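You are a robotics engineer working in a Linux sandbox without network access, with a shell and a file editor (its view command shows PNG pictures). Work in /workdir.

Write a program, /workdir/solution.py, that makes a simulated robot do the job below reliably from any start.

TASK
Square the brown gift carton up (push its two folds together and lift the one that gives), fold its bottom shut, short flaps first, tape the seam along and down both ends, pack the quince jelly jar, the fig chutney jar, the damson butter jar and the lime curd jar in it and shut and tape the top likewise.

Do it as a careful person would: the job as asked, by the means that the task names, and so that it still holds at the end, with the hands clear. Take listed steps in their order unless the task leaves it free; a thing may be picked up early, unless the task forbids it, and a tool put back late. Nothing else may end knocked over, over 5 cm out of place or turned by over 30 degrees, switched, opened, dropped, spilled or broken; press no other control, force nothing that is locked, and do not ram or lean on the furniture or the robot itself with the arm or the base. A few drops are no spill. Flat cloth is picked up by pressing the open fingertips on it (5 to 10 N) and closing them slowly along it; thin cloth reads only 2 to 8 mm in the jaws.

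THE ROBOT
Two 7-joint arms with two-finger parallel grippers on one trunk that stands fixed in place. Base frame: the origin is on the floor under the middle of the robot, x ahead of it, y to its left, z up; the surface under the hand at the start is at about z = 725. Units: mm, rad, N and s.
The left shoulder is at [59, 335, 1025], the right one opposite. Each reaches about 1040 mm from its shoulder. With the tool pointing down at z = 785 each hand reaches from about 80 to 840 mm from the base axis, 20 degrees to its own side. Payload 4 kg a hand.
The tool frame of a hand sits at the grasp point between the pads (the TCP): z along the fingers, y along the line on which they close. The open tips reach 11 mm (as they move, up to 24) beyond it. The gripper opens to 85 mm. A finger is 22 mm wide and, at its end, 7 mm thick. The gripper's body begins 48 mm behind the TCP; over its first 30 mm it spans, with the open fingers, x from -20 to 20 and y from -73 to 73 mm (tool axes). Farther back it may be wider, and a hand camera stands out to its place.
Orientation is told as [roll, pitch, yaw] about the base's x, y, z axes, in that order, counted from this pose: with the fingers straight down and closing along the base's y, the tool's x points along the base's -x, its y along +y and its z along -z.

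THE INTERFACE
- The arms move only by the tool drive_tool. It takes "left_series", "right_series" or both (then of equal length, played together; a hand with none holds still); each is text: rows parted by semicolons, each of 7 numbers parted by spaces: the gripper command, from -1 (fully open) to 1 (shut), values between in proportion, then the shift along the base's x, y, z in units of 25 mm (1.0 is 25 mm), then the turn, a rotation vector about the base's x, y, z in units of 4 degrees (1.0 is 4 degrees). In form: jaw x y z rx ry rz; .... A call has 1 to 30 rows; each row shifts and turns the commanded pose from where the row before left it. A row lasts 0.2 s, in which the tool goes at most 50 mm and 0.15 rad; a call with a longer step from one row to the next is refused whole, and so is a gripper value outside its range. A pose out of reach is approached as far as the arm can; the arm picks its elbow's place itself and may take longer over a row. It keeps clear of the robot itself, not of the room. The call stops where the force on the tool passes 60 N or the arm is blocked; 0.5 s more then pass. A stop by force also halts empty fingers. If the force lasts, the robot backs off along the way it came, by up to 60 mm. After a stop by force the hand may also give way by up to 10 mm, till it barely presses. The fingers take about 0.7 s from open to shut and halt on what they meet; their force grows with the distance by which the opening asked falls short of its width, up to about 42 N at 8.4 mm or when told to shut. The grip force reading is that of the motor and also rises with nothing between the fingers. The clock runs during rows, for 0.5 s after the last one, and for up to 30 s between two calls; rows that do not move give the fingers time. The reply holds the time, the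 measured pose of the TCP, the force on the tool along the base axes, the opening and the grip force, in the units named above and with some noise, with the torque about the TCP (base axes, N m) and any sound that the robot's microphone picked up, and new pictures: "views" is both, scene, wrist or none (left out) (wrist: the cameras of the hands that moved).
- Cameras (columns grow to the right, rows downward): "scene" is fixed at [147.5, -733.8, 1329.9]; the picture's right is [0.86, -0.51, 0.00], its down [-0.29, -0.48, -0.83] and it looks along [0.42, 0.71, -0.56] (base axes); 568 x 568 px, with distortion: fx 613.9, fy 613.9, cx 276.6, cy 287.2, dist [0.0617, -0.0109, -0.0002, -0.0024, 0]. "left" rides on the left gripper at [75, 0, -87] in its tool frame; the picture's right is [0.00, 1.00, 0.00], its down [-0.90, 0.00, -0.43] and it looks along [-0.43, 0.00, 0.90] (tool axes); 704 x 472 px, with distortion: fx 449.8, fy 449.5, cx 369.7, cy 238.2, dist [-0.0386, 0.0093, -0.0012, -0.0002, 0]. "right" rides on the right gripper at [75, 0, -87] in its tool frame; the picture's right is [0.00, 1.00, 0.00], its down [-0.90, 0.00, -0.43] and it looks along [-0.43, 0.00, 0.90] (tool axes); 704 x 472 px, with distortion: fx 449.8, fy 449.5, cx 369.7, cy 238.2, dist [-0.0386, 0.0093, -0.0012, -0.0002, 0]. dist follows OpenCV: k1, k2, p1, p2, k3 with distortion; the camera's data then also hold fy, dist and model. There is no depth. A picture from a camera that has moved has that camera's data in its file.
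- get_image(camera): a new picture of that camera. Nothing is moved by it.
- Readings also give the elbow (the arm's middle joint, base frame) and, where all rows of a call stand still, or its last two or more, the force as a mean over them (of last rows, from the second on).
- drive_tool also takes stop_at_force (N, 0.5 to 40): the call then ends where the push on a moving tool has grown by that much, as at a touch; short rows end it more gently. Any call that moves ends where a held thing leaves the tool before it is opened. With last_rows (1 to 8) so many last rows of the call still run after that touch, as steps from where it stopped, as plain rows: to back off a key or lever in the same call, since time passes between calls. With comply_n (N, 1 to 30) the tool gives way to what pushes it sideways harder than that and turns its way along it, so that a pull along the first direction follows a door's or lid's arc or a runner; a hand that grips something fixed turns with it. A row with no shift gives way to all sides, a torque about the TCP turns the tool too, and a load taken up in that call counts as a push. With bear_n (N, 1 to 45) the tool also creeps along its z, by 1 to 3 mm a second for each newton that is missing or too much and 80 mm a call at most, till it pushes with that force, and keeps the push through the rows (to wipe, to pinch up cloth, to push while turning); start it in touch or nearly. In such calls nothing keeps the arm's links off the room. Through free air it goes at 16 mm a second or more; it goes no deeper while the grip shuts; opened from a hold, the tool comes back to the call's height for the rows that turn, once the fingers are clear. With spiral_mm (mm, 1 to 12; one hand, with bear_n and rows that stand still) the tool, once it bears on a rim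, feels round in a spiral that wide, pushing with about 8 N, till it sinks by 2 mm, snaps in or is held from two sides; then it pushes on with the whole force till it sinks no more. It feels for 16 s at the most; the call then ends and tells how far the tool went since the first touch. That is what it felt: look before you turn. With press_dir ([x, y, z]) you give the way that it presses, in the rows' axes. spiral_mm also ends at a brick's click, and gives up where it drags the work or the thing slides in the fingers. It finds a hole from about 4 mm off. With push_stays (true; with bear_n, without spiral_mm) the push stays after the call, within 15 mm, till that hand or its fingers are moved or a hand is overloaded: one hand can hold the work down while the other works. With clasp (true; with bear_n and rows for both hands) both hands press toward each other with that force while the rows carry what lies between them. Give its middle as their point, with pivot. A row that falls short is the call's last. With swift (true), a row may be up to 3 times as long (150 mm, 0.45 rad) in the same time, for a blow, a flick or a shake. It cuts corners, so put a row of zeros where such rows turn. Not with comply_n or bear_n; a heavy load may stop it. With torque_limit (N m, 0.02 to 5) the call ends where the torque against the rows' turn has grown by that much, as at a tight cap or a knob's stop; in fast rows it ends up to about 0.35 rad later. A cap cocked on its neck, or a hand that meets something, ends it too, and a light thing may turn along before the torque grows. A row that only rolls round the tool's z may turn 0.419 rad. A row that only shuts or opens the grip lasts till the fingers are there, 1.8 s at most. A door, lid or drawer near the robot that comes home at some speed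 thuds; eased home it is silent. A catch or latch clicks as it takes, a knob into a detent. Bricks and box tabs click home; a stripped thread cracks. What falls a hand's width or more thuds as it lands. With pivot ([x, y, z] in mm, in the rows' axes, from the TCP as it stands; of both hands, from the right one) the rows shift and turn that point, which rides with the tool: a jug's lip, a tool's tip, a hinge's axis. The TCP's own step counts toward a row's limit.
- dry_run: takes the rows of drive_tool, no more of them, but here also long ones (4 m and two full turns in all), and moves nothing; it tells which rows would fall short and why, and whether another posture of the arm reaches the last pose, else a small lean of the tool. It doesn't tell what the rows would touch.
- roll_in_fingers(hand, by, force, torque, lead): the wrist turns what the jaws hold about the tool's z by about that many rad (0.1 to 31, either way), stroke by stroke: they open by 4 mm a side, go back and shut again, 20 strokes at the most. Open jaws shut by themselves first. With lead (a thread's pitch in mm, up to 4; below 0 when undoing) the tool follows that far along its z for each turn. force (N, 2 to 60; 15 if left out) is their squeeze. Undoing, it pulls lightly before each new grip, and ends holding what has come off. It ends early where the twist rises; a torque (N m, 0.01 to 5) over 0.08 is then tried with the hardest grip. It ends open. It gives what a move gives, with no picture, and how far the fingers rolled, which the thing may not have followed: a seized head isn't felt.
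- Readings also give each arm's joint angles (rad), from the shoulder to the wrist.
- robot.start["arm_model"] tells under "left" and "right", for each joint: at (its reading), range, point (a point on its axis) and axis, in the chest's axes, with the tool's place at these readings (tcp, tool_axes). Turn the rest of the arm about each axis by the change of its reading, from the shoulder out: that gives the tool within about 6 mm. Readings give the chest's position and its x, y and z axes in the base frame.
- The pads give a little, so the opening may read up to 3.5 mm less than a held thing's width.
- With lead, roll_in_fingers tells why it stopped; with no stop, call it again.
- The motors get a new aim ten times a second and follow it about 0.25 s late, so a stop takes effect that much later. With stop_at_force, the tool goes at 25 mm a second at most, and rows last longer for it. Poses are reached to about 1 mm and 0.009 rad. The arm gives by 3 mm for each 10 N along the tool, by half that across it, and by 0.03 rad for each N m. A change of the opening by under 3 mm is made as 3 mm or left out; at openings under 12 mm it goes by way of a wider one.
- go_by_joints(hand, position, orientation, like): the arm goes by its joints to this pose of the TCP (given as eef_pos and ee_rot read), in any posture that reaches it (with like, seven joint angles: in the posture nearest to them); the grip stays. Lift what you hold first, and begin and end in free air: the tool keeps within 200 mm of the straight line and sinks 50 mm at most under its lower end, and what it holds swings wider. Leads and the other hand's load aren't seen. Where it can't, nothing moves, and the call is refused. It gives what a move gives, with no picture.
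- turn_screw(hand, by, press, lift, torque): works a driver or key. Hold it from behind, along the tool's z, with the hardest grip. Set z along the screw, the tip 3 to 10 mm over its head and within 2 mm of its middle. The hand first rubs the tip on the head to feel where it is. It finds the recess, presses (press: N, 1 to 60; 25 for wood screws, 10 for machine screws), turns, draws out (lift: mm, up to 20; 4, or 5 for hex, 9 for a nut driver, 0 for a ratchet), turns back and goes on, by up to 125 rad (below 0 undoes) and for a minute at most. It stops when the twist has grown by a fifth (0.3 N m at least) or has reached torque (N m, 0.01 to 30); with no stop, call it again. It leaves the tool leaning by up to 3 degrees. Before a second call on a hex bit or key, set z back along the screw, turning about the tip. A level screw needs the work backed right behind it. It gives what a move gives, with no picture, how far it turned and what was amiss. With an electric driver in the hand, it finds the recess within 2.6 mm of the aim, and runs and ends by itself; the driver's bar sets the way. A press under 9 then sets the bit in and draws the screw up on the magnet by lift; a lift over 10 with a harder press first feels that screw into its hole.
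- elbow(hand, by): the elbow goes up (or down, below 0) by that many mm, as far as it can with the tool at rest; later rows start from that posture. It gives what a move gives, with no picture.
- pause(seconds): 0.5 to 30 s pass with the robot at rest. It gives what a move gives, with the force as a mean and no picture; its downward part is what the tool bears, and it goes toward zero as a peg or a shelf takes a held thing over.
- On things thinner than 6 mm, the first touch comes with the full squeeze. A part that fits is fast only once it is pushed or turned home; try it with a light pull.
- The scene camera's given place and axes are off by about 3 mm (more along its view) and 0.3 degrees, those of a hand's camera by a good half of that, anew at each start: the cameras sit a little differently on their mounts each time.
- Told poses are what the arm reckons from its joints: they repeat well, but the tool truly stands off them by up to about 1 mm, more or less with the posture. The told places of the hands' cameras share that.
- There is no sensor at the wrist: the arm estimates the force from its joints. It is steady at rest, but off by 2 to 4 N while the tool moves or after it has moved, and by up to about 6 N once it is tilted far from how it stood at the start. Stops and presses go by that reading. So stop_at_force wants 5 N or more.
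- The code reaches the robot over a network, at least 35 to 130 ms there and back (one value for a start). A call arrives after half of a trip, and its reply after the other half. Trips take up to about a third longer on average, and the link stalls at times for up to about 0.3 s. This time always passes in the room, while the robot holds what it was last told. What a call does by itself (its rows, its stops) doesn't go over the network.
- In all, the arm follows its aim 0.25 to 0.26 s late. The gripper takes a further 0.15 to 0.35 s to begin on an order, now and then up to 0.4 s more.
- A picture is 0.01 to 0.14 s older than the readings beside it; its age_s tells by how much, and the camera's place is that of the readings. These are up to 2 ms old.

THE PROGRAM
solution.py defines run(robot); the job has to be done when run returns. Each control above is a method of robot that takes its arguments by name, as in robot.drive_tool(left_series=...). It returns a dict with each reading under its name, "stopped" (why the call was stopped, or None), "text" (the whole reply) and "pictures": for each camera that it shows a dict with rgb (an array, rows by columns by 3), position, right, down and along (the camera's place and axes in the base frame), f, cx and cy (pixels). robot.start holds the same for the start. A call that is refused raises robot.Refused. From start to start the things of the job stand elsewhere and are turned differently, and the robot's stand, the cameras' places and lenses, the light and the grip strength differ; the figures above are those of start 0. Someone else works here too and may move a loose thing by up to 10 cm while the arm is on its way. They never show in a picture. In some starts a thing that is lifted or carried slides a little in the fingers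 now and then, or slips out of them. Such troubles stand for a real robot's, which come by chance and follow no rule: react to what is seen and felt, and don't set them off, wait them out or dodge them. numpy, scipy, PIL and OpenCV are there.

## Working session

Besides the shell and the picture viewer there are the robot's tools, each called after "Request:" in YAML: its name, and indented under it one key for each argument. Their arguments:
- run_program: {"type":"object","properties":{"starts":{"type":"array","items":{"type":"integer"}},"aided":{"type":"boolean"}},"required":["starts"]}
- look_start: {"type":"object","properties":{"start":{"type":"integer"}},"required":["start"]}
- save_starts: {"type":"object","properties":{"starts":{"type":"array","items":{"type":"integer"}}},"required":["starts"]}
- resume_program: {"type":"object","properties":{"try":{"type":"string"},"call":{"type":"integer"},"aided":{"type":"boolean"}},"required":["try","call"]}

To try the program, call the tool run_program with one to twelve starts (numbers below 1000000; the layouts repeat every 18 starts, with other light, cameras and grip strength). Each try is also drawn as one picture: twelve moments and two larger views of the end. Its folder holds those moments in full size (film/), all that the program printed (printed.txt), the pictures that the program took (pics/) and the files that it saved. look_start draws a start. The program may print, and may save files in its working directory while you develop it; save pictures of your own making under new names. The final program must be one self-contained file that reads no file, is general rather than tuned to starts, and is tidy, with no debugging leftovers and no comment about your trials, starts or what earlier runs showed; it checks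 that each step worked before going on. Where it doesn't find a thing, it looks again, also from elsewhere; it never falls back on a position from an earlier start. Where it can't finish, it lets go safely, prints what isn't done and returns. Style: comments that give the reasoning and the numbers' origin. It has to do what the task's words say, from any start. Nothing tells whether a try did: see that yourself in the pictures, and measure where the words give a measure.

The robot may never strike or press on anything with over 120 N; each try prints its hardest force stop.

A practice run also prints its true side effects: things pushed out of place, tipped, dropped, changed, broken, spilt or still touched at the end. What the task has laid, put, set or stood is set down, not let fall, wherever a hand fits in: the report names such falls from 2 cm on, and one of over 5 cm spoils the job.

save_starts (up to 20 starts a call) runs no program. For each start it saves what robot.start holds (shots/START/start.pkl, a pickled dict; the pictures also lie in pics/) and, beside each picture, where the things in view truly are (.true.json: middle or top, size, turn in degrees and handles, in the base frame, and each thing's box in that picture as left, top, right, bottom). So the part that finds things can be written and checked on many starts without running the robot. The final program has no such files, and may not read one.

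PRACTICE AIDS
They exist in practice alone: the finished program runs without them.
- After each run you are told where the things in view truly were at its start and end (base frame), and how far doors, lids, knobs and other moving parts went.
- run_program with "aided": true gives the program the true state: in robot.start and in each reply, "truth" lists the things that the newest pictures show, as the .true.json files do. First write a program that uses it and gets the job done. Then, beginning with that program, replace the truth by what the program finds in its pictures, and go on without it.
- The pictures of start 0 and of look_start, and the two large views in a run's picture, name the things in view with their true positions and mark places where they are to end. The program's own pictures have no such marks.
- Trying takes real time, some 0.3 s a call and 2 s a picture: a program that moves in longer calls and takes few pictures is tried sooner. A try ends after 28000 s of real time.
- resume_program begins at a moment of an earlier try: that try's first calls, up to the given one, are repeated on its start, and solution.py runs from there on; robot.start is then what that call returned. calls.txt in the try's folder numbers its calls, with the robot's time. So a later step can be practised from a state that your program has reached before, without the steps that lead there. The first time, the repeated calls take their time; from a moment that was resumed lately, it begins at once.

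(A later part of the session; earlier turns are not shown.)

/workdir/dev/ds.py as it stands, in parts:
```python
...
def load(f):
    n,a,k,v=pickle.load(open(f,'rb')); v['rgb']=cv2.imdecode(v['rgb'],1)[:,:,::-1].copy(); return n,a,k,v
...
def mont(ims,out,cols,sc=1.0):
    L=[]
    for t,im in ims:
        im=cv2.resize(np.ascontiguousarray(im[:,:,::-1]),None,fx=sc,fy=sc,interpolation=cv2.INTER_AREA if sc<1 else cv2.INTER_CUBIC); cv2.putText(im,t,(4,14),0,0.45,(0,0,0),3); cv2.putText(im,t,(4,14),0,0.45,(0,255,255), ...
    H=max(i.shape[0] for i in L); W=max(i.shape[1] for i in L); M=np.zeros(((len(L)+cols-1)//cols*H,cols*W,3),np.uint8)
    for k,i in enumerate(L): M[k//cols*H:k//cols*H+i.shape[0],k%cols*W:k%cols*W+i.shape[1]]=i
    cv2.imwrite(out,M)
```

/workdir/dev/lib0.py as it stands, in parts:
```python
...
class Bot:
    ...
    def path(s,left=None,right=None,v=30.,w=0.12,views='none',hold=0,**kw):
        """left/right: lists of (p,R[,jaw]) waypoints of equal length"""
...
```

```bash
cd /workdir/runs; for s in 0 2 3; do echo "--- $s"; grep -E '^(#|==)' 055_start$s/log.txt | cut -c1-170; done | head -330
```

```text
--- 0
== ('survey', None) 0
#1 find_jar quince jelly [526.9, 156.6, 791.0] 0.5  1.0 ERR [0.9, -0.4, 0.0] 0.5
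#1 find_jar fig chutney [469.9, 92.3, 791.0] 1.3  1.0 ERR [0.9, -0.7, 0.0] 1.3
#1 find_jar damson butter [593.3, 97.2, 791.0] -0.8  1.0 ERR [0.3, 0.2, 0.0] -0.8
#1 find_jar lime curd [537.0, 32.9, 791.0] 1.1  1.0 ERR [1.0, -0.1, 0.0] 1.1
#1 find_tray [531.7, 94.7, 737.0] 48.4  1.0 1.0 1.0 1.0 1.0 
#2 find_gun [484.7, -524.2, 754.0] -3.6  0.95 ERR [0.7, -1.2, 0.0] 0.4
#3 find_gun [484.6, -523.4, 754.0] -3.5  0.97 ERR [0.6, -0.4, 0.0] 0.5
== ('square_up', None) 9
#4 find_flat [541.7, -242.1, 725.0] 16.0  0.83 ERR [-1.6, -0.8, 0.0] -0.0
#5 find_flat [541.7, -242.5, 725.0] 16.0  0.86 ERR [-1.6, -1.2, 0.0] -0.0
#6 find_flat [497.1, -231.3, 725.0] 1.7  0.87 ERR [-0.1, -1.3, 0.0] 0.7
#7 find_tube [496.2, -220.6, 858.0] 1.6 corner 66 0.94 ERR [-0.7, -0.6, -0.0] 0.4
== ('stand_up', None) 58
#8 find_tube [496.4, -220.8, 858.0] 1.6 corner 66 0.93 ERR [-0.6, -0.8, -0.0] 0.5
#9 find_box bottom [457.5, -201.0, 892.0] 0.5  ([0.51, 0.77], [8, -1, -1, 0, 1]) ERR [0.5, -1.3, 0.0] 0.5
== ('shut', 'bottom') 87
#10 find_box bottom [457.3, -201.0, 892.0] 0.6  ([0.47, 0.79, 0.25, 0.36, 0.51, 0.48, 0.47, 0.46, 0.28, 0.59, 0.29, 0.4, 0.16, 0.47, 0.48, 0.44], [8, 0, -1, 0, 1]) ERR [0
#11 find_box bottom [456.6, -203.7, 892.0] -1.8  ([0.98, 0.98], [3, 90, 90, 90, 90]) ERR [-0.4, -2.0, 0.0] 0.6
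#12 find_gun [484.5, -523.7, 754.0] -3.4  0.96 
#13 find_gun [485.6, -523.0, 754.0] -3.3  0.78 ERR [1.6, -0.0, 0.0] 0.7
#14 find_slide [ 0.46 -2.71 -0.28] 1.0 
#15 find_slide [ 1.78 -2.08  0.58] 1.0 
#16 find_box bottom [461.6, -192.0, 892.0] 1.1  ([0.73, 0.84, 0.83, 0.73], [3, 87, 63, 86, 68]) ERR [-0.1, -1.0, 0.0] 0.5
#17 find_tape 1 [0.88 0.33] 0.93 1.02 
#18 find_tape 1 [0.   0.39] 1.06 1.05 
== ('let_go', None) 199
== ('shut', 'bottom') 201
#19 find_box bottom [459.7, -192.5, 892.0] 1.1  ([0.14, 0.23, 0.23, 0.3, 0.74, 0.73, 0.77, 0.68, 0.5, 0.44, 0.54, 0.53, 0.68, 0.4, 0.67, 0.69], [-1, 90, 90, 90, 90]) ERR 
#20 find_tape 1 [1.   0.39] 0.55 1.02 
#21 find_tape 1 [0.   0.39] 1.07 1.05 
#22 find_box bottom [461.6, -194.0, 892.0] 1.1  ([0.98, 0.97], [3, 90, 90, 90, 90]) ERR [-0.2, -2.0, 0.0] 0.5
#23 find_gun [484.5, -524.5, 754.0] -3.3  0.96 
#24 find_gun [485.0, -523.5, 754.0] -2.9  0.82 ERR [1.0, 0.5, 0.0] 1.1
#25 find_slide [ 1.4  -2.72 -0.13] 1.0 
#26 find_slide [ 2.79 -2.24  0.44] 1.0 
#27 find_box bottom [463.8, -186.6, 892.0] 2.0  ([0.8, 0.8, 0.75, 0.73], [3, 86, 67, 85, 67]) ERR [-0.5, -1.1, 0.0] 0.5
#28 find_tape 1 [1. 1.] 0.9 0.54 
#29 find_tape 1 [1. 1.] 0.77 0.65 
#30 find_tape -1 [1. 0.] 0.38 1.15 
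#31 find_tape -1 [1. 1.] 0.73 0.6 
== ('turn_over', None) 297
#32 find_box bottom [464.4, -186.8, 892.0] 2.1  ([0.75, 0.8], [3, 90, 90, 90, 90]) ERR [0.1, -1.3, 0.0] 0.6
#33 find_box top [465.5, -201.5, 823.0] 1.6  ([0.78, 0.77], [-3, 0, 0, 1, 1]) ERR [-0.5, -1.3, 0.0] 0.4
== ('spread_flaps', None) 319
#34 find_box top [465.3, -201.6, 823.0] 1.6  ([0.77, 0.78, 0.34, 0.24, 0.39, 0.47, 0.37, 0.3, 0.57, 0.35, 0.33, 0.34, 0.42, 0.42, 0.32, 0.22], [-3, 0, 0, 1, 1]) ERR [-0.7
#35 find_box top [465.9, -201.6, 823.0] 1.9  ([0.4, 0.22, 0.91, 0.91], [-3, 0, -37, 0, -37]) ERR [-0.1, -1.1, 0.0] 0.4
== ('pack', 'quince jelly') 335
#36 find_box top [465.9, -201.8, 823.0] 1.9  ([0.4, 0.2, 0.92, 0.92, 0.37, 0.35, 0.43, 0.41, 0.22, 0.28, 0.29, 0.5, 0.18, 0.45, 0.3, 0.25], [-3, 0, -37, 0, -37]) ERR [-0.
#36 find_jar quince jelly None 0.3 true [526.0, 157.0, 791.0] 0.0 
#37 find_jar quince jelly [525.2, 158.0, 791.0] 2.6  0.95 ERR [-0.8, 1.0, 0.0] 2.6
#38 find_box top [465.9, -202.2, 823.0] 1.9  ([0.9, 0.91], [-3, 0, -37, 0, -37]) ERR [-0.1, -1.7, 0.0] 0.4
#38 find_jar quince jelly [467.8, -240.6, 791.0] 0.0  0.99 ERR [-0.2, -0.6, 0.0] 0.0
== ('pack', 'fig chutney') 357
#39 find_box top [465.7, -202.1, 823.0] 1.9  ([0.41, 0.35, 0.9, 0.91, 0.35, 0.37, 0.43, 0.38, 0.18, 0.4, 0.27, 0.49, 0.24, 0.45, 0.28, 0.3], [-3, 0, -37, 0, -37]) ERR [-0
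#39 find_jar fig chutney None 0.0 true [469.0, 93.0, 791.0] 0.0 
#40 find_jar fig chutney [469.4, 92.5, 791.0] -6.5  0.81 ERR [0.4, -0.5, 0.0] -6.5
#41 find_box top [465.6, -201.9, 823.0] 1.9  ([0.91, 0.91], [-3, 0, -37, 0, -37]) ERR [-0.4, -1.4, 0.0] 0.4
#41 find_jar fig chutney [463.7, -164.7, 791.0] -0.1  1.0 ERR [-0.3, -0.7, 0.0] -0.1
== ('pack', 'damson butter') 379
#42 find_box top [465.6, -202.4, 823.0] 1.9  ([0.35, 0.21, 0.91, 0.91, 0.37, 0.35, 0.36, 0.4, 0.32, 0.43, 0.49, 0.48, 0.24, 0.29, 0.31, 0.29], [-2, 0, -37, 0, -37]) ERR [
#42 find_jar damson butter None 0.0 true [593.0, 97.0, 791.0] 0.0 
#43 find_jar damson butter [592.4, 96.8, 791.0] -0.8  0.95 ERR [-0.6, -0.2, 0.0] -0.8
#44 find_box top [465.6, -202.3, 823.0] 1.9  ([0.91, 0.91], [-3, 0, -37, 0, -37]) ERR [-0.4, -1.8, 0.0] 0.4
#44 find_jar damson butter [512.7, -202.3, 791.0] 0.1  1.0 ERR [-0.3, -1.3, 0.0] 0.1
== ('pack', 'lime curd') 401
#45 find_box top [465.6, -202.2, 823.0] 1.9  ([0.35, 0.23, 0.91, 0.9, 0.47, 0.37, 0.37, 0.41, 0.43, 0.38, 0.55, 0.49, 0.28, 0.31, 0.31, 0.28], [-3, 0, -37, 0, -37]) ERR [
#45 find_jar lime curd None 0.0 true [536.0, 33.0, 791.0] 0.0 
#46 find_jar lime curd [536.0, 34.0, 791.0] -4.5  0.83 ERR [-0.0, 1.0, 0.0] -4.5
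#47 find_box top [465.7, -202.1, 823.0] 1.9  ([0.9, 0.9], [-3, 0, -37, 0, -37]) ERR [-0.3, -1.6, 0.0] 0.4
#47 find_jar lime curd [417.7, -205.1, 791.0] -0.1  1.0 ERR [-1.3, -1.1, 0.0] -0.1
== ('shut', 'top') 423
#48 find_box top [465.6, -202.1, 823.0] 1.9  ([0.35, 0.38, 0.9, 0.9, 0.31, 0.35, 0.29, 0.34, 0.41, 0.27, 0.58, 0.57, 0.33, 0.27, 0.28, 0.27], [-3, 0, -37, 0, -37]) ERR [-
#49 find_box top [465.5, -201.8, 823.0] 1.9  ([0.98, 0.98], [-3, 90, 90, 90, 90]) ERR [-0.5, -1.3, 0.0] 0.4
#50 find_gun [492.5, -529.0, 754.0] -2.9  0.97 
#51 find_gun [492.9, -528.5, 754.0] -2.6  0.88 ERR [0.9, -0.5, 0.0] 0.4
#52 find_slide [-0.16 -3.25  1.52] 1.0 
#53 find_slide [ 1.46 -1.96  0.79] 1.0 
#54 find_box top [467.3, -202.1, 823.0] 2.0  ([0.75, 0.76, 0.75, 0.74], [-2, 83, 66, 83, 68]) ERR [0.3, -1.3, 0.0] 0.2
#55 find_tape 1 [1. 1.] 0.39 0.55 
#56 find_tape 1 [1. 1.] 0.78 0.7 
#57 find_tape -1 [1. 0.] 0.37 1.12 
#58 find_tape -1 [1. 1.] 0.72 0.59 
== ('rest', None) 533
--- 2
== ('survey', None) 0
#1 find_jar quince jelly [433.9, 166.6, 791.0] -0.1  1.0 ERR [1.9, -1.4, 0.0] -0.1
#1 find_jar fig chutney [350.1, 150.6, 791.0] 2.8  1.0 ERR [3.1, -2.4, 0.0] 2.8
#1 find_jar damson butter [450.5, 78.1, 791.0] 0.9  1.0 ERR [2.5, -1.9, 0.0] 0.9
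#1 find_jar lime curd [366.2, 62.5, 791.0] -1.3  1.0 ERR [2.2, -1.5, 0.0] -1.3
#1 find_tray [401.2, 114.4, 737.0] 10.5  1.0 1.0 1.0 1.0 1.0 
#2 find_jar quince jelly None 0.41 true [432.0, 168.0, 791.0] 0.0 
#2 find_jar fig chutney [349.3, 151.2, 791.0] 0.0  1.0 ERR [2.3, -1.8, 0.0] 0.0
#2 find_jar damson butter [450.2, 78.3, 791.0] 0.5  1.0 ERR [2.2, -1.7, 0.0] 0.5
#2 find_jar lime curd [365.6, 62.5, 791.0] 0.1  1.0 ERR [1.6, -1.5, 0.0] 0.1
#2 find_tray [400.3, 114.7, 737.0] 10.5  1.0 0.41 1.0 1.0 1.0 
#3 find_gun [482.8, -551.7, 754.0] 0.1  0.93 ERR [2.8, -2.7, 0.0] 0.1
#4 find_gun [481.6, -548.0, 754.0] 0.1  0.95 ERR [1.6, 1.0, 0.0] 0.1
== ('square_up', None) 10
#5 find_flat [443.1, -152.4, 725.0] -92.6  0.88 
#6 find_flat [443.9, -153.1, 725.0] -92.6  0.93 
#7 find_flat [455.8, -214.7, 725.0] -46.0  0.96 
#8 find_flat [499.9, -215.7, 725.0] -0.4  0.99 
#9 find_tube [499.8, -204.8, 857.5] -0.1 corner 65 0.96 ERR [1.8, -0.8, -0.5] -0.1
== ('stand_up', None) 78
#10 find_tube [499.8, -204.0, 857.9] -0.1 corner 66 0.92 ERR [1.8, 0.0, -0.1] -0.1
#11 find_box bottom [462.0, -200.0, 892.0] 0.1  ([0.55, 0.76], [8, 0, -1, 0, 0]) ERR [3.0, 0.0, 0.0] 0.1
== ('shut', 'bottom') 107
#12 find_box bottom [461.8, -200.0, 892.0] 0.1  ([0.53, 0.77, 0.33, 0.35, 0.3, 0.28, 0.37, 0.27, 0.3, 0.57, 0.23, 0.29, 0.48, 0.27, 0.32, 0.2], [8, 0, -1, 0, 0]) ERR [2.8
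#13 find_box bottom [463.5, -202.1, 892.0] -2.4  ([0.99, 0.98], [3, 90, 90, 90, 90]) ERR [1.0, -0.6, 0.0] 0.3
#14 find_gun [482.2, -549.8, 754.0] 0.2  0.94 ERR [2.2, -0.8, 0.0] 0.2
#15 find_gun [483.2, -549.9, 754.0] 0.2  0.69 ERR [3.2, -0.9, 0.0] 0.2
#16 find_slide [ 1.69 -1.87 -1.4 ] 1.0 
#17 find_slide [ 2.46 -2.42  2.77] 1.0 
#18 find_box bottom [470.9, -191.8, 892.0] 1.0  ([0.74, 0.86, 0.81, 0.8], [3, 86, 67, 86, 67]) ERR [1.9, -0.5, 0.0] 0.1
#19 find_tape 1 [0.88 1.  ] 0.97 0.65 
#20 find_tape 1 [1. 1.] 0.85 0.72 
#21 find_tape -1 [1. 0.] 0.38 1.24 
#22 find_tape -1 [1. 1.] 0.79 0.68 
== ('turn_over', None) 223
#23 find_box bottom [471.3, -191.9, 892.0] 1.0  ([0.83, 0.81], [3, 90, 90, 90, 90]) ERR [2.3, -0.7, 0.0] 0.1
#24 find_box top [469.6, -201.0, 823.0] 0.2  ([0.73, 0.75], [-2, 0, 0, 0, 0]) ERR [1.6, -0.7, 0.0] -0.1
== ('spread_flaps', None) 245
#25 find_box top [469.3, -200.6, 823.0] 0.2  ([0.74, 0.74, 0.35, 0.28, 0.31, 0.36, 0.73, 0.52, 0.62, 0.63, 0.34, 0.21, 0.26, 0.24, 0.3, 0.3], [-3, 0, 0, 0, 0]) ERR [1.3, 
#26 find_box top [469.2, -200.9, 823.0] 0.5  ([0.41, 0.29, 0.88, 0.91], [-2, 0, -36, 0, -38]) ERR [1.5, -0.9, 0.0] -0.1
== ('pack', 'quince jelly') 261
#27 find_box top [469.3, -200.9, 823.0] 0.5  ([0.39, 0.31, 0.9, 0.91, 0.35, 0.38, 0.41, 0.33, 0.16, 0.34, 0.56, 0.44, 0.18, 0.42, 0.13, 0.35], [-2, 0, -37, 0, -38]) ERR [
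#27 find_jar quince jelly None 0.27 true [432.0, 168.0, 791.0] 0.0 
#28 find_jar quince jelly [432.7, 166.7, 791.0] -5.7  0.94 ERR [0.7, -1.3, 0.0] -5.7
#29 find_jar quince jelly [432.4, 167.2, 791.0] -3.6  0.92 ERR [0.4, -0.8, 0.0] -3.6
#30 find_box top [469.5, -201.2, 823.0] 0.4  ([0.88, 0.89], [-3, 0, -36, 0, -38]) ERR [1.7, -0.9, 0.0] 0.1
#30 find_jar quince jelly [472.3, -236.8, 791.0] -1.2  1.0 ERR [1.3, 0.2, 0.0] -1.2
== ('pack', 'fig chutney') 284
#31 find_box top [469.3, -201.0, 823.0] 0.4  ([0.39, 0.32, 0.92, 0.91, 0.36, 0.28, 0.42, 0.32, 0.14, 0.38, 0.55, 0.47, 0.22, 0.28, 0.34, 0.29], [-3, 0, -37, 0, -38]) ERR 
#31 find_jar fig chutney None 0.0 true [347.0, 153.0, 791.0] 0.0 
#32 find_jar fig chutney [348.1, 151.1, 791.0] 0.2  0.91 ERR [1.1, -1.9, 0.0] 0.2
#33 find_box top [470.6, -201.0, 823.0] -0.2  ([0.88, 0.88], [-3, 0, -37, 0, -38]) ERR [1.6, -1.0, 0.0] -0.2
#33 find_jar fig chutney [470.1, -162.5, 791.0] 0.1  1.0 ERR [2.1, 0.5, 0.0] 0.1
== ('pack', 'damson butter') 306
#34 find_box top [470.8, -201.1, 823.0] -0.1  ([0.36, 0.33, 0.81, 0.82, 0.37, 0.38, 0.36, 0.31, 0.33, 0.37, 0.41, 0.48, 0.23, 0.26, 0.28, 0.35], [-2, 0, -37, 1, -38]) ERR
#34 find_jar damson butter None 0.0 true [448.0, 80.0, 791.0] 0.0 
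#35 find_jar damson butter [448.5, 78.3, 791.0] -1.1  1.0 ERR [0.5, -1.7, 0.0] -1.1
#36 find_box top [470.6, -200.5, 823.0] -0.1  ([0.95, 0.95], [-3, 0, -37, 0, -38]) ERR [1.6, -0.5, 0.0] -0.1
#36 find_jar damson butter [520.2, -200.0, 791.0] -0.2  1.0 ERR [2.2, -0.0, 0.0] -0.2
== ('pack', 'lime curd') 328
#37 find_box top [470.9, -201.1, 823.0] -0.1  ([0.37, 0.22, 0.93, 0.93, 0.38, 0.37, 0.46, 0.37, 0.38, 0.28, 0.58, 0.46, 0.32, 0.22, 0.28, 0.33], [-3, 0, -37, 0, -38]) ERR
#37 find_jar lime curd None 0.0 true [364.0, 64.0, 791.0] 0.0 
#38 find_jar lime curd [363.9, 63.2, 791.0] -2.9  0.96 ERR [-0.1, -0.8, 0.0] -2.9
== ('let_go', None) 340
== ('pack', 'lime curd') 344
#39 find_box top [470.6, -200.9, 823.0] -0.1  ([0.38, 0.23, 0.93, 0.92, 0.39, 0.38, 0.34, 0.38, 0.43, 0.31, 0.6, 0.48, 0.39, 0.22, 0.34, 0.37], [-3, 0, -37, 0, -38]) ERR 
#39 find_jar lime curd None 0.0 true [499.0, -89.0, 791.0] 0.0 
#40 find_jar lime curd None 0.0 true [499.0, -89.0, 791.0] 0.0 
#41 find_jar lime curd None 0.0 true [499.0, -89.0, 791.0] 0.0 
#42 find_jar lime curd None 0.0 true [499.0, -89.0, 791.0] 0.0 
#43 find_jar lime curd None 0.23 true [499.0, -89.0, 791.0] 0.0 
#44 find_jar lime curd None 0.17 true [499.0, -89.0, 791.0] 0.0 
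#45 find_jar lime curd None 0.0 true [499.0, -89.0, 791.0] 0.0 
== ('let_go', None) 357
== ('pack', 'lime curd') 359
#46 find_box top [470.8, -201.4, 823.0] -0.1  ([0.36, 0.21, 0.93, 0.92, 0.39, 0.39, 0.46, 0.37, 0.37, 0.26, 0.53, 0.47, 0.36, 0.22, 0.35, 0.34], [-3, 0, -37, 0, -38]) ERR
#46 find_jar lime curd None 0.0 true [499.0, -89.0, 791.0] 0.0 
#47 find_jar lime curd None 0.0 true [499.0, -89.0, 791.0] 0.0 
#48 find_jar lime curd None 0.0 true [499.0, -89.0, 791.0] 0.0 
#49 find_jar lime curd None 0.0 true [499.0, -89.0, 791.0] 0.0 
#50 find_jar lime curd None 0.29 true [499.0, -89.0, 791.0] 0.0 
#51 find_jar lime curd None 0.16 true [499.0, -89.0, 791.0] 0.0 
#52 find_jar lime curd None 0.0 true [499.0, -89.0, 791.0] 0.0 
== ('let_go', None) 372
== ('pack', 'lime curd') 374
#53 find_box top [470.6, -201.3, 823.0] -0.1  ([0.37, 0.21, 0.91, 0.91, 0.37, 0.41, 0.34, 0.38, 0.39, 0.29, 0.54, 0.48, 0.32, 0.21, 0.29, 0.35], [-3, 0, -37, 0, -38]) ERR
#53 find_jar lime curd None 0.0 true [499.0, -89.0, 791.0] 0.0 
#54 find_jar lime curd None 0.0 true [499.0, -89.0, 791.0] 0.0 
#55 find_jar lime curd None 0.0 true [499.0, -89.0, 791.0] 0.0 
#56 find_jar lime curd None 0.0 true [499.0, -89.0, 791.0] 0.0 
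#57 find_jar lime curd None 0.27 true [499.0, -89.0, 791.0] 0.0 
#58 find_jar lime curd None 0.14 true [499.0, -89.0, 791.0] 0.0 
#59 find_jar lime curd None 0.0 true [499.0, -89.0, 791.0] 0.0 
== ('let_go', None) 387
--- 3
== ('survey', None) 0
#1 find_jar quince jelly [539.4, 220.2, 791.0] -0.1  0.99 ERR [1.4, 0.2, 0.0] -0.1
#1 find_jar fig chutney [457.5, 192.8, 791.0] -0.6  0.96 ERR [0.5, -0.2, 0.0] -0.6
#1 find_jar damson butter [567.4, 133.9, 791.0] -0.1  1.0 ERR [1.4, -0.1, 0.0] -0.1
#1 find_jar lime curd [485.6, 107.1, 791.0] 0.2  1.0 ERR [0.6, 0.1, 0.0] 0.2
#1 find_tray [512.8, 163.1, 737.0] 18.2  1.0 0.99 0.96 1.0 1.0 
#2 find_jar quince jelly [539.3, 220.1, 791.0] 0.1  0.99 ERR [1.3, 0.1, 0.0] 0.1
#2 find_jar fig chutney [457.1, 192.9, 791.0] 0.1  0.94 ERR [0.1, -0.1, 0.0] 0.1
#2 find_jar damson butter [567.2, 133.9, 791.0] 0.1  1.0 ERR [1.2, -0.1, 0.0] 0.1
#2 find_jar lime curd [485.3, 106.8, 791.0] -0.3  0.99 ERR [0.3, -0.2, 0.0] -0.3
#2 find_tray [512.6, 163.3, 737.0] 18.2  1.0 0.99 0.94 1.0 0.99 
#3 find_gun [430.4, -423.6, 754.0] -14.6  0.93 ERR [1.4, -2.6, 0.0] -0.6
#4 find_gun [430.0, -422.5, 754.0] -14.3  0.93 ERR [1.0, -1.5, 0.0] -0.3
#5 find_gun [428.7, -423.0, 754.0] -14.2  0.95 ERR [-0.3, -2.0, 0.0] -0.2
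== ('square_up', None) 11
#6 find_flat [380.1, -193.6, 725.0] -27.8  0.79 ERR [-2.1, -0.8, 0.0] 0.2
#7 find_flat [380.9, -194.3, 725.0] -28.0  0.88 ERR [-1.2, -1.5, 0.0] 0.0
#8 find_flat [541.3, -165.4, 725.0] -1.5  0.88 ERR [-1.5, -1.4, 0.0] -0.5
#9 find_flat [549.2, -161.9, 725.0] 0.2  0.88 ERR [0.2, -1.9, 0.0] 0.2
#10 find_tube [550.0, -150.8, 857.5] 0.3 corner 65 0.84 ERR [0.0, -0.3, 0.5] -0.3
== ('stand_up', None) 80
#11 find_tube [549.7, -150.3, 857.6] 0.2 corner 65 0.8 ERR [-0.3, 0.2, 0.6] -0.3
#12 find_box bottom [459.4, -201.0, 892.0] 0.1  ([0.78, 0.8], [8, 0, 0, 0, 1]) ERR [0.4, -0.8, 0.0] 0.1
== ('shut', 'bottom') 109
#13 find_box bottom [458.9, -200.9, 892.0] 0.2  ([0.47, 0.78, 0.15, 0.33, 0.27, 0.64, 0.43, 0.53, 0.45, 0.56, 0.37, 0.37, 0.26, 0.57, 0.29, 0.28], [8, 0, 0, 0, 1]) ERR [-
#14 find_box bottom [458.0, -202.3, 892.0] -2.1  ([0.98, 0.98], [3, 90, 90, 90, 90]) ERR [-1.0, -0.8, 0.0] -0.0
#15 find_gun [444.4, -431.6, 754.0] -19.2  0.93 
#16 find_gun [444.3, -431.4, 754.0] -18.8  0.78 ERR [0.3, -1.4, 0.0] 0.2
#17 find_slide [-2.15 -2.78  2.37] 1.0 
#18 find_slide [ 0.7  -3.84  4.49] 1.0 
#19 find_box bottom [462.2, -193.3, 892.0] -0.1  ([0.74, 0.75, 0.69, 0.79], [4, 90, 90, 90, 90]) ERR [-0.6, -0.3, 0.0] -0.1
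#20 find_tape 1 [1. 1.] 0.79 0.57 
#21 find_tape 1 [1. 1.] 0.79 0.66 
#22 find_tape -1 [1.   0.22] 0.38 0.96 
#23 find_tape -1 [1. 1.] 0.72 0.62 
== ('turn_over', None) 225
#24 find_box bottom [462.3, -193.7, 892.0] -0.1  ([0.77, 0.81], [4, 90, 90, 90, 90]) ERR [-0.5, -0.7, 0.0] -0.1
#25 find_box top [465.2, -201.4, 823.0] 0.4  ([0.76, 0.76], [-3, 0, 0, 1, 1]) ERR [-0.8, -0.9, 0.0] 0.1
== ('spread_flaps', None) 247
#26 find_box top [465.3, -201.5, 823.0] 0.4  ([0.76, 0.73, 0.31, 0.2, 0.34, 0.25, 0.35, 0.28, 0.54, 0.56, 0.42, 0.29, 0.23, 0.4, 0.33, 0.23], [-3, 0, 0, 1, 0]) ERR [-0.7,
#27 find_box top [465.7, -202.5, 823.0] 0.1  ([0.41, 0.28, 0.93, 0.95], [-3, 0, -36, 0, -37]) ERR [-0.8, -1.0, 0.0] -0.1
== ('pack', 'quince jelly') 263
#28 find_box top [465.6, -202.3, 823.0] 0.1  ([0.41, 0.26, 0.94, 0.94, 0.34, 0.31, 0.3, 0.31, 0.37, 0.4, 0.5, 0.42, 0.27, 0.22, 0.12, 0.19], [-3, 0, -36, 0, -37]) ERR [-0
#28 find_jar quince jelly [663.1, -152.0, 791.0] 0.2  0.63 ERR [125.1, -372.0, 0.0] 0.2
#29 find_jar quince jelly [538.3, 221.1, 791.0] 1.1  0.66 ERR [0.3, 1.1, 0.0] 1.1
#30 find_box top [464.9, -202.4, 823.0] 0.0  ([0.94, 0.95], [-3, 0, -36, 0, -37]) ERR [-0.6, -0.9, 0.0] -0.3
#30 find_jar quince jelly [465.8, -240.7, 791.0] 0.0  1.0 ERR [-0.2, 0.3, 0.0] 0.0
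== ('pack', 'fig chutney') 285
#31 find_box top [464.8, -202.7, 823.0] -0.0  ([0.42, 0.27, 0.93, 0.94, 0.4, 0.38, 0.46, 0.45, 0.2, 0.41, 0.49, 0.42, 0.28, 0.28, 0.26, 0.17], [-3, 0, -36, 0, -37]) ERR [
#31 find_jar fig chutney None 0.0 true [457.0, 193.0, 791.0] 0.0 
#32 find_jar fig chutney [456.4, 192.6, 791.0] 3.4  0.96 ERR [-0.6, -0.4, 0.0] 3.4
#33 find_box top [464.8, -202.6, 823.0] -0.0  ([0.94, 0.94], [-3, 0, -36, 0, -37]) ERR [-0.7, -1.1, 0.0] -0.3
#33 find_jar fig chutney [464.1, -165.4, 791.0] 0.5  1.0 ERR [-0.9, -0.4, 0.0] 0.5
== ('pack', 'damson butter') 307
#34 find_box top [464.8, -202.7, 823.0] -0.1  ([0.4, 0.19, 0.92, 0.91, 0.37, 0.36, 0.45, 0.32, 0.38, 0.34, 0.49, 0.45, 0.23, 0.17, 0.25, 0.24], [-3, 0, -36, 0, -37]) ERR 
#34 find_jar damson butter None 0.0 true [566.0, 134.0, 791.0] 0.0 
#35 find_jar damson butter [565.7, 134.7, 791.0] 0.0  1.0 ERR [-0.3, 0.7, 0.0] 0.0
#36 find_box top [464.8, -202.6, 823.0] -0.0  ([0.95, 0.95], [-3, 0, -36, 1, -37]) ERR [-0.7, -1.1, 0.0] -0.3
#36 find_jar damson butter [510.9, -203.9, 791.0] 0.3  1.0 ERR [-0.1, -0.9, 0.0] 0.3
== ('pack', 'lime curd') 329
#37 find_box top [464.9, -202.3, 823.0] 0.0  ([0.34, 0.21, 0.94, 0.94, 0.39, 0.34, 0.41, 0.34, 0.4, 0.38, 0.5, 0.47, 0.21, 0.2, 0.27, 0.22], [-3, 0, -36, 0, -37]) ERR [-0
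#37 find_jar lime curd None 0.0 true [485.0, 107.0, 791.0] 0.0 
#38 find_jar lime curd [485.2, 107.8, 791.0] 2.1  1.0 ERR [0.2, 0.8, 0.0] 2.1
#39 find_box top [464.7, -202.4, 823.0] -0.0  ([0.95, 0.95], [-3, 0, -36, 0, -37]) ERR [-0.8, -0.9, 0.0] -0.3
#39 find_jar lime curd [418.4, -203.4, 791.0] 0.2  1.0 ERR [-1.6, -0.4, 0.0] 0.2
== ('shut', 'top') 351
#40 find_box top [465.2, -202.3, 823.0] -0.0  ([0.35, 0.2, 0.95, 0.94, 0.36, 0.35, 0.44, 0.31, 0.39, 0.25, 0.5, 0.47, 0.17, 0.23, 0.24, 0.39], [-3, 0, -36, 0, -38]) ERR [
#41 find_box top [464.5, -202.5, 823.0] -0.1  ([0.98, 0.98], [-3, 90, 90, 90, 90]) ERR [-1.0, -0.8, 0.0] -0.4
#42 find_gun [508.6, -454.5, 754.0] -19.0  0.92 
#43 find_gun [509.1, -454.5, 754.0] -18.9  0.94 
#44 find_gun [508.6, -454.3, 754.0] -18.7  0.93 ERR [0.6, -1.3, 0.0] 0.3
#45 find_slide [-1.52 -3.42  3.19] 1.0 
#46 find_slide [ 0.82 -3.94  4.68] 1.0 
#47 find_box top [465.2, -202.4, 823.0] -0.0  ([0.84, 0.78, 0.74, 0.74], [-2, 85, 68, 84, 69]) ERR [-0.6, -0.4, 0.0] -0.0
#48 find_tape 1 [1. 1.] 0.43 0.57 
#49 find_tape 1 [1. 1.] 0.69 0.64 
#50 find_tape -1 [1.   0.28] 0.38 0.96 
#51 find_tape -1 [1. 1.] 0.8 0.57 
== ('rest', None) 463
```

```bash
cd /workdir/runs; cat ../dev/ds.py; grep -nE '^\[(32[89]|33[0-9]|34[0-4])\]' 055_start2/log.txt | cut -c1-260; ls 055_start2 | head -20; ls 055_start2/film
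```

```text
import pickle,glob,cv2,numpy as np,sys,os
def load(f):
    n,a,k,v=pickle.load(open(f,'rb')); v['rgb']=cv2.imdecode(v['rgb'],1)[:,:,::-1].copy(); return n,a,k,v
def looks(name,pat='runs/*/look_*.pkl'):
    for f in sorted(glob.glob(pat)):
        n,a,k,v=pickle.load(open(f,'rb'))
        if n==name: v['rgb']=cv2.imdecode(v['rgb'],1)[:,:,::-1].copy(); yield f[5:-4].replace('_start','s').replace('/look',''),a,k,v
def mont(ims,out,cols,sc=1.0):
    L=[]
    for t,im in ims:
        im=cv2.resize(np.ascontiguousarray(im[:,:,::-1]),None,fx=sc,fy=sc,interpolation=cv2.INTER_AREA if sc<1 else cv2.INTER_CUBIC); cv2.putText(im,t,(4,14),0,0.45,(0,0,0),3); cv2.putText(im,t,(4,14),0,0.45,(0,255,255),1); L.append(im)
    H=max(i.shape[0] for i in L); W=max(i.shape[1] for i in L); M=np.zeros(((len(L)+cols-1)//cols*H,cols*W,3),np.uint8)
    for k,i in enumerate(L): M[k//cols*H:k//cols*H+i.shape[0],k%cols*W:k%cols*W+i.shape[1]]=i
    cv2.imwrite(out,M)
385:[328] 795 look_at_box:1025 L(450,150,1080) F-2,1,-1 w62.0 R*(470,-232,1093) F-1,1,1 w85.2 Ty-0.4
389:[329] 798 rest:800 L(450,150,1080) F-1,2,-1 w62.0 R*(480,-429,1080) F-2,1,1 w85.2 Ty-0.5
390:[330] 801 rest:800 L(450,150,1080) F-2,2,-1 w62.0 R*(480,-430,1080) F-2,1,1 w85.2 Ty-0.28
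391:[331] 802 rest:801 L*(450,150,1081) F-1,2,-1 w62.0 R(480,-430,1080) F-2,1,1 w85.2 Ty-0.29
392:[332] 811 rest:801 L*(450,150,1080) F-1,1,-0 w62.0 R(480,-430,1080) F-2,1,1 w85.2 Ty-0.26
393:[333] 813 look_at_box:1025 L(450,150,1080) F-1,1,-0 w62.0 R*(470,-231,1092) F-1,1,1 w85.2 Ty-0.31
396:[334] 819 pack:1274 L(450,150,1080) F-1,1,-1 w62.0 R*(480,-431,1080) F-2,1,1 w85.2 Ty-0.43
397:[335] 820 pack:1274 L(450,150,1080) F-1,1,-1 w62.0 R*(480,-430,1080) F-2,1,-1 w85.2 Ty-0.36
398:[336] 822 pack:1276 L*(364,62,887) F-0,3,-0 w85.2 R(480,-431,1080) F-2,1,-1 w85.2 Ty-0.41
400:[337] 824 pack:1280 L*(364,63,830) F0,-0,-1 w75.2 R(480,-430,1080) F-2,1,-1 w85.2 Ty-0.38
401:[338] 826 pack:1281 L*(364,63,786) F-1,1,-1 w75.2 R(480,-430,1080) F-2,1,-1 w85.2 Ty-0.39
402:[339] 828 pack:1281 L*(363,63,786) F-1,1,-1 w50.0 R(480,-430,1080) F-2,1,-1 w85.2 Ty-0.39
403:[340] 830 pack:1300 L*(363,63,924) F-0,1,-2 w45.2 R(480,-430,1080) F-2,0,-1 w85.2 Ty-0.38 stopped in row 5 (left hand): the held thing left the tool; the commanded pose is now the measured one
405:[341] 832 let_go:811 L*(363,63,924) F0,1,-2 w60.0 R(480,-430,1080) F-2,0,-1 w85.2 Ty-0.38
406:[342] 833 let_go:813 L*(370,63,974) F0,2,-1 w60.0 R(480,-430,1080) F-2,0,-1 w85.2 Ty-0.38
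407:[343] 834 let_go:814 L*(370,63,1040) F0,1,-2 w60.0 R(480,-430,1080) F-2,0,-1 w85.2 Ty-0.36
408:[344] 835 let_go:811 L(370,63,1040) F-0,1,-2 w60.0 R*(480,-430,1080) F-2,0,-1 w85.2 Ty-0.37
calls.txt
film
film.png
joints.txt
log.txt
look_01.pkl
look_02.pkl
look_03.pkl
look_04.pkl
look_05.pkl
look_06.pkl
look_07.pkl
look_08.pkl
look_09.pkl
look_10.pkl
look_11.pkl
look_12.pkl
look_13.pkl
look_14.pkl
look_15.pkl
00_0s.png
01_47s.png
02_69s.png
03_104s.png
04_153s.png
05_218s.png
06_291s.png
07_401s.png
08_550s.png
09_719s.png
10_799s.png
11_924s.png
```

View /workdir/runs/055_start2/film.png

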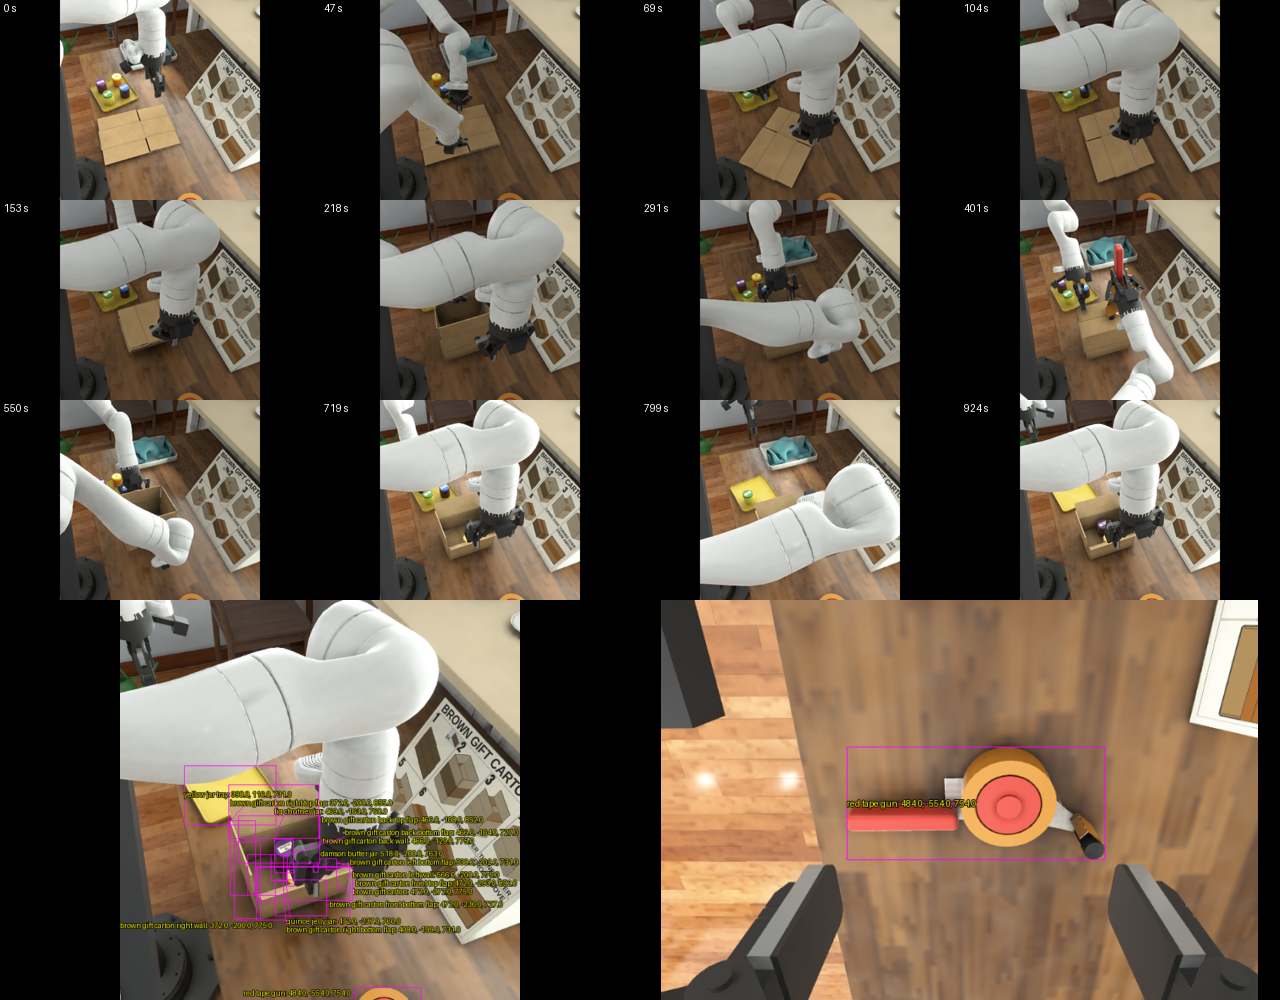

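```bash
cd /workdir; sed -n 403,405p runs/055_start2/log.txt | cut -c1-300; python - <<'E'
import sys; sys.path.insert(0,'dev')
from ds import *
ims=[]
for k in (38,39,40,41,43,44):
    n,a,kk,v=load(f'runs/055_start2/look_{k}.pkl'); print(k,n,v['truth'].get('lime curd jar')); ims.append((str(k),v['rgb']))
mont(ims,'tmp/m.png',3,0.7)
E
```

```text
[340] 830 pack:1300 L*(363,63,924) F-0,1,-2 w45.2 R(480,-430,1080) F-2,0,-1 w85.2 Ty-0.38 stopped in row 5 (left hand): the held thing left the tool; the commanded pose is now the measured one
== ('let_go', None) 340
[341] 832 let_go:811 L*(363,63,924) F0,1,-2 w60.0 R(480,-430,1080) F-2,0,-1 w85.2 Ty-0.38
38 find_jar {'name': 'lime curd jar', 'centre': [364.0, 64.0, 760.0], 'size': [50.0, 50.0, 62.0], 'yaw': -154.0, 'tilt': 0, 'foot_top_z': [729.0, 791.0]}
39 find_box {'name': 'lime curd jar', 'centre': [499.0, -89.0, 750.0], 'size': [50.0, 50.0, 62.0], 'yaw': 139.0, 'tilt': 90, 'foot_top_z': [720.0, 780.0]}
40 find_jar {'name': 'lime curd jar', 'centre': [499.0, -89.0, 750.0], 'size': [50.0, 50.0, 62.0], 'yaw': 139.0, 'tilt': 90, 'foot_top_z': [720.0, 780.0]}
41 find_jar {'name': 'lime curd jar', 'centre': [499.0, -89.0, 750.0], 'size': [50.0, 50.0, 62.0], 'yaw': 139.0, 'tilt': 90, 'foot_top_z': [720.0, 780.0]}
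43 find_jar {'name': 'lime curd jar', 'centre': [499.0, -89.0, 750.0], 'size': [50.0, 50.0, 62.0], 'yaw': 139.0, 'tilt': 90, 'foot_top_z': [720.0, 780.0]}
44 find_jar {'name': 'lime curd jar', 'centre': [499.0, -89.0, 750.0], 'size': [50.0, 50.0, 62.0], 'yaw': 139.0, 'tilt': 90, 'foot_top_z': [720.0, 780.0]}
```

View /workdir/tmp/m.png

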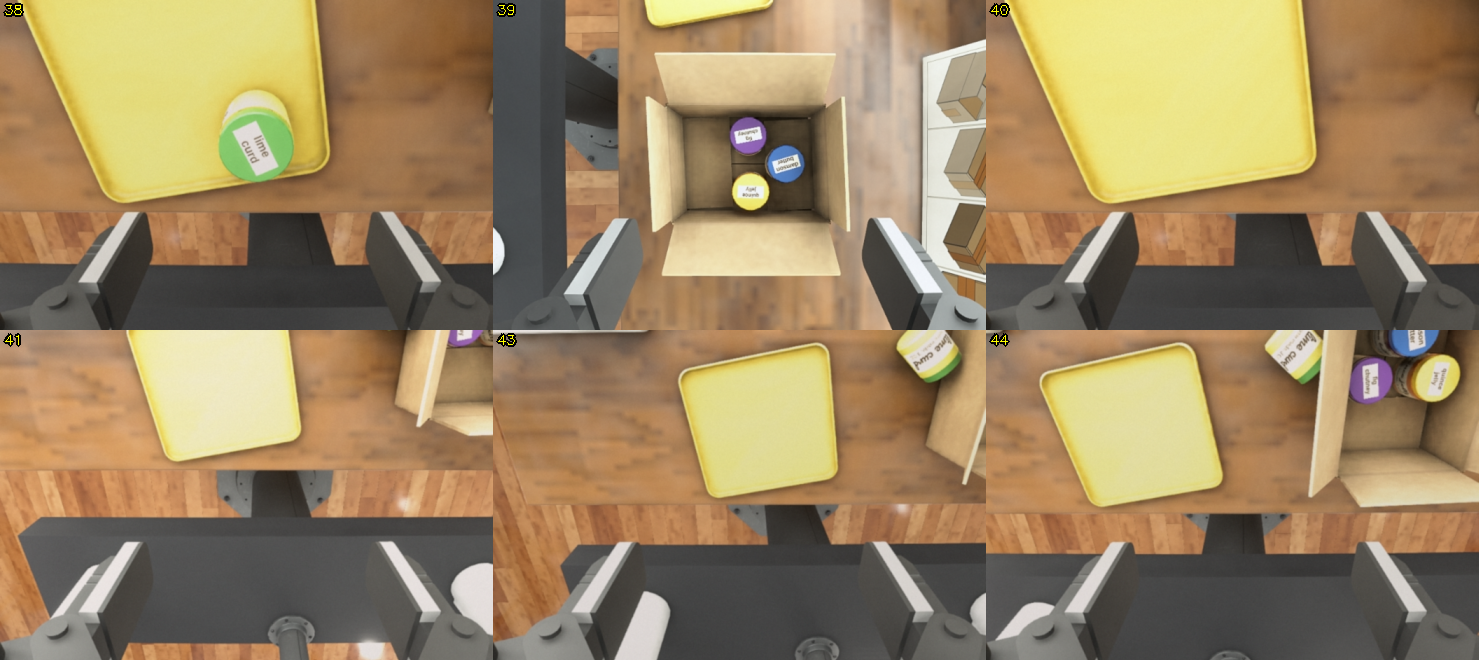

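```bash
cd /workdir; awk '/^#13 /,/^#16 /' runs/055_start0/log.txt | cut -c1-150 | sed 's/L(.*) F.* w[0-9.]* R/R/' ; python - <<'E'
import sys; sys.path.insert(0,'dev')
from ds import *
ims=[]
for k in (16,17,20,27,28,30):
    n,a,kk,v=load(f'runs/055_start0/look_{k}.pkl'); ims.append((str(k),v['rgb']))
mont(ims,'tmp/m.png',3,0.7)
E
```

```text
#13 find_gun [485.6, -523.0, 754.0] -3.3  0.78 ERR [1.6, -0.0, 0.0] 0.7
[133] 306 take_gun:1120 R*(435,-538,814) F1,-0,-1 w50.6 Ty0.08
[134] 309 take_gun:1121 R*(435,-538,754) F2,1,0 w50.6 Ty0.17
[135] 311 take_gun:1121 R*(435,-539,754) F1,-0,1 w22.1 Ty0.07
[136] 312 take_gun:1128 R*(435,-538,754) F1,1,0 w22.1 Ty0.16
#14 find_slide [ 0.46 -2.71 -0.28] 1.0 
[137] 319 take_gun:1130 R*(484,-509,954) F2,3,-9 w22.1 Ty-0.13
[138] 321 take_gun:1130 R*(500,-420,1050) F4,2,-9 w22.1 Ty-0.07
[139] 322 take_gun:1133 R*(500,-420,1050) F4,2,-10 w22.1 Ty-0.01
#15 find_slide [ 1.78 -2.08  0.58] 1.0 
[140] 324 roll_tape:1165 R*(653,-210,1138) F3,3,-10 w22.1 Ty-0.2
[141] 327 roll_tape:1166 R*(657,-210,1034) F2,2,-8 w22.1 Ty-0.22
[142] 328 roll_tape:1170 R*(648,-210,1035) F2,2,-10 w22.1 Ty-0.13
[143] 329 roll_tape:1170 R*(645,-210,1035) F2,2,-10 w22.1 Ty-0.22
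[144] 330 roll_tape:1170 R*(642,-210,1035) F5,3,-11 w22.1 Ty-0.71
[145] 331 roll_tape:1170 R*(640,-210,1034) F6,4,-9 w22.1 Ty-0.87 heard: rip
[146] 332 roll_tape:1170 R*(637,-210,1035) F7,3,-9 w22.1 Ty-1.04
[147] 333 roll_tape:1170 R*(635,-211,1035) F9,4,-9 w22.4 Ty-1.32
[148] 334 roll_tape:1175 R*(635,-210,1043) F7,2,-10 w22.4 Ty-1.31
[149] 336 roll_tape:1175 R*(634,-210,1056) F7,2,-10 w22.4 Ty-1.22 heard: rip
[150] 337 roll_tape:1175 R*(635,-210,1065) F8,2,-10 w22.4 Ty-1.26
[151] 342 roll_tape:1176 R*(580,-208,1096) F3,3,-10 w22.1 Ty-0.07
[152] 344 roll_tape:1178 R*(564,-208,1096) F3,2,-7 w22.1 Ty-0.07
[153] 345 roll_tape:1178 R*(540,-207,1095) F1,3,-10 w22.1 Ty0.04
[154] 347 roll_tape:1178 R*(514,-206,1096) F3,4,-9 w22.1 Ty-0.21
[155] 350 roll_tape:1182 L*(394,-141,916) F0,1,0 w0.0 R(515,-206,1097) F4,4,-3 w22.1 Ty-0.01 heard: snap, rip
[156] 352 roll_tape:1183 L*(394,-141,916) F2,1,3 w0.0 R(515,-206,1096) F4,4,-3 w22.1 Ty-0.01
[157] 353 roll_tape:1183 L*(393,-141,916) F1,1,5 w0.0 R(515,-206,1096) F4,4,-3 w22.1 Ty-0.02
[158] 354 roll_tape:1183 L*(393,-141,915) F1,2,6 w0.0 R(515,-206,1096) F4,4,-3 w22.1 Ty-0.02
[159] 355 roll_tape:1183 L*(393,-142,915) F0,2,9 w0.0 R(514,-206,1096) F4,3,-3 w22.1 Ty-0.02
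[160] 356 roll_tape:1183 L*(393,-142,915) F0,2,11 w0.0 R(514,-206,1096) F4,3,-3 w22.1 Ty-0.02
[161] 357 roll_tape:1183 L*(393,-142,915) F0,2,12 w0.0 R(514,-206,1096) F4,3,-3 w22.1 Ty-0.04
[162] 360 roll_tape:1186 R*(439,-203,1097) F2,3,-2 w22.1 Ty-0.22 heard: rip
[163] 363 roll_tape:1186 R*(365,-200,1085) F4,3,-1 w22.1 Ty-0.55 heard: rip, rip
[164] 366 roll_tape:1186 R*(308,-198,1069) F3,1,-1 w22.1 Ty-0.68 heard: rip
[165] 370 roll_tape:1186 R*(244,-195,1037) F3,1,-2 w22.1 Ty-0.74 heard: rip, rip
[166] 373 roll_tape:1186 R*(197,-194,995) F2,1,-2 w22.1 Ty-0.8 heard: rip
[167] 376 roll_tape:1188 R*(172,-194,980) F3,2,-8 w22.1 Ty0.29
[168] 377 roll_tape:1196 R*(175,-194,980) F2,2,-9 w22.1 Ty0.44
[169] 378 roll_tape:1199 R*(177,-194,980) F3,1,-10 w22.1 Ty0.42
[170] 379 roll_tape:1199 R*(177,-194,980) F2,2,-9 w22.1 Ty0.56
[171] 380 roll_tape:1199 R*(178,-194,980) F-1,2,-8 w22.1 Ty0.66
[172] 381 roll_tape:1199 R*(178,-194,980) F-1,1,-9 w22.1 Ty0.8 heard: rip
[173] 382 roll_tape:1199 R*(180,-194,981) F-2,2,-9 w22.1 Ty0.88
[174] 383 roll_tape:1199 R*(180,-194,981) F-3,2,-8 w22.1 Ty0.92
[175] 384 roll_tape:1196 R*(182,-194,966) F-2,1,-8 w22.1 Ty0.85 heard: rip
[176] 386 roll_tape:1199 R*(182,-194,966) F-3,2,-9 w22.1 Ty0.92
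[177] 387 roll_tape:1196 R*(184,-193,952) F-2,1,-8 w22.1 Ty0.68 heard: rip
[178] 388 roll_tape:1199 R*(184,-194,953) F-3,1,-8 w22.1 Ty0.78
[179] 389 roll_tape:1199 R*(186,-194,953) F-2,2,-8 w22.1 Ty0.77
[180] 390 roll_tape:1199 R*(187,-194,953) F-4,0,-8 w22.1 Ty0.88
[181] 396 roll_tape:1202 R*(302,-198,1057) F3,1,-9 w22.1 Ty-0.03
[182] 398 roll_tape:1206 R*(309,-198,1056) F1,3,-8 w22.1 Ty0.26
[183] 399 roll_tape:1206 R*(312,-198,1057) F-0,3,-8 w22.1 Ty0.46 heard: snap
[184] 400 roll_tape:1207 R*(288,-197,1059) F3,3,-9 w22.1 Ty0.05
[185] 401 put_gun_back:1143 R*(287,-196,1133) F3,2,-9 w22.1 Ty0.13
[186] 403 put_gun_back:1144 L*(396,-78,985) F1,1,-0 w0.0 R(287,-197,1133) F1,2,-10 w22.1 Ty0.1
[187] 405 put_gun_back:1145 R*(451,-398,1128) F3,1,-9 w22.1 Ty0.18
[188] 409 put_gun_back:1147 R*(484,-507,861) F2,3,-10 w22.1 Ty-0.02
[189] 414 put_gun_back:1148 R*(435,-537,754) F1,0,0 w22.1 Ty0.04
[190] 417 put_gun_back:1149 R*(434,-537,754) F0,0,-0 w50.6 Ty-0.03
[191] 418 put_gun_back:1150 R*(434,-538,953) F1,-1,0 w50.6 Ty-0.01
[192] 421 rest:800 R*(481,-430,1078) F0,-2,0 w50.6 Ty-0.12
[193] 427 rest:800 R*(480,-430,1080) F-0,2,-1 w50.6 Ty-0.14
[194] 429 rest:801 L*(451,150,1079) F1,0,0 w0.0 R(480,-430,1080) F-1,2,-2 w50.6 Ty-0.19
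[195] 435 rest:801 L*(451,150,1080) F1,-0,1 w0.0 R(480,-430,1080) F-1,1,-4 w50.6 Ty-0.3
[196] 437 look_at_box:1025 R*(457,-234,1163) F-0,0,-1 w85.1 Ty-0.23
#16 find_box bottom [461.6, -192.0, 892.0] 1.1  ([0.73, 0.84, 0.83, 0.73], [3, 87, 63, 86, 68]) ERR [-0.1, -1.0, 0.0] 0.5
```

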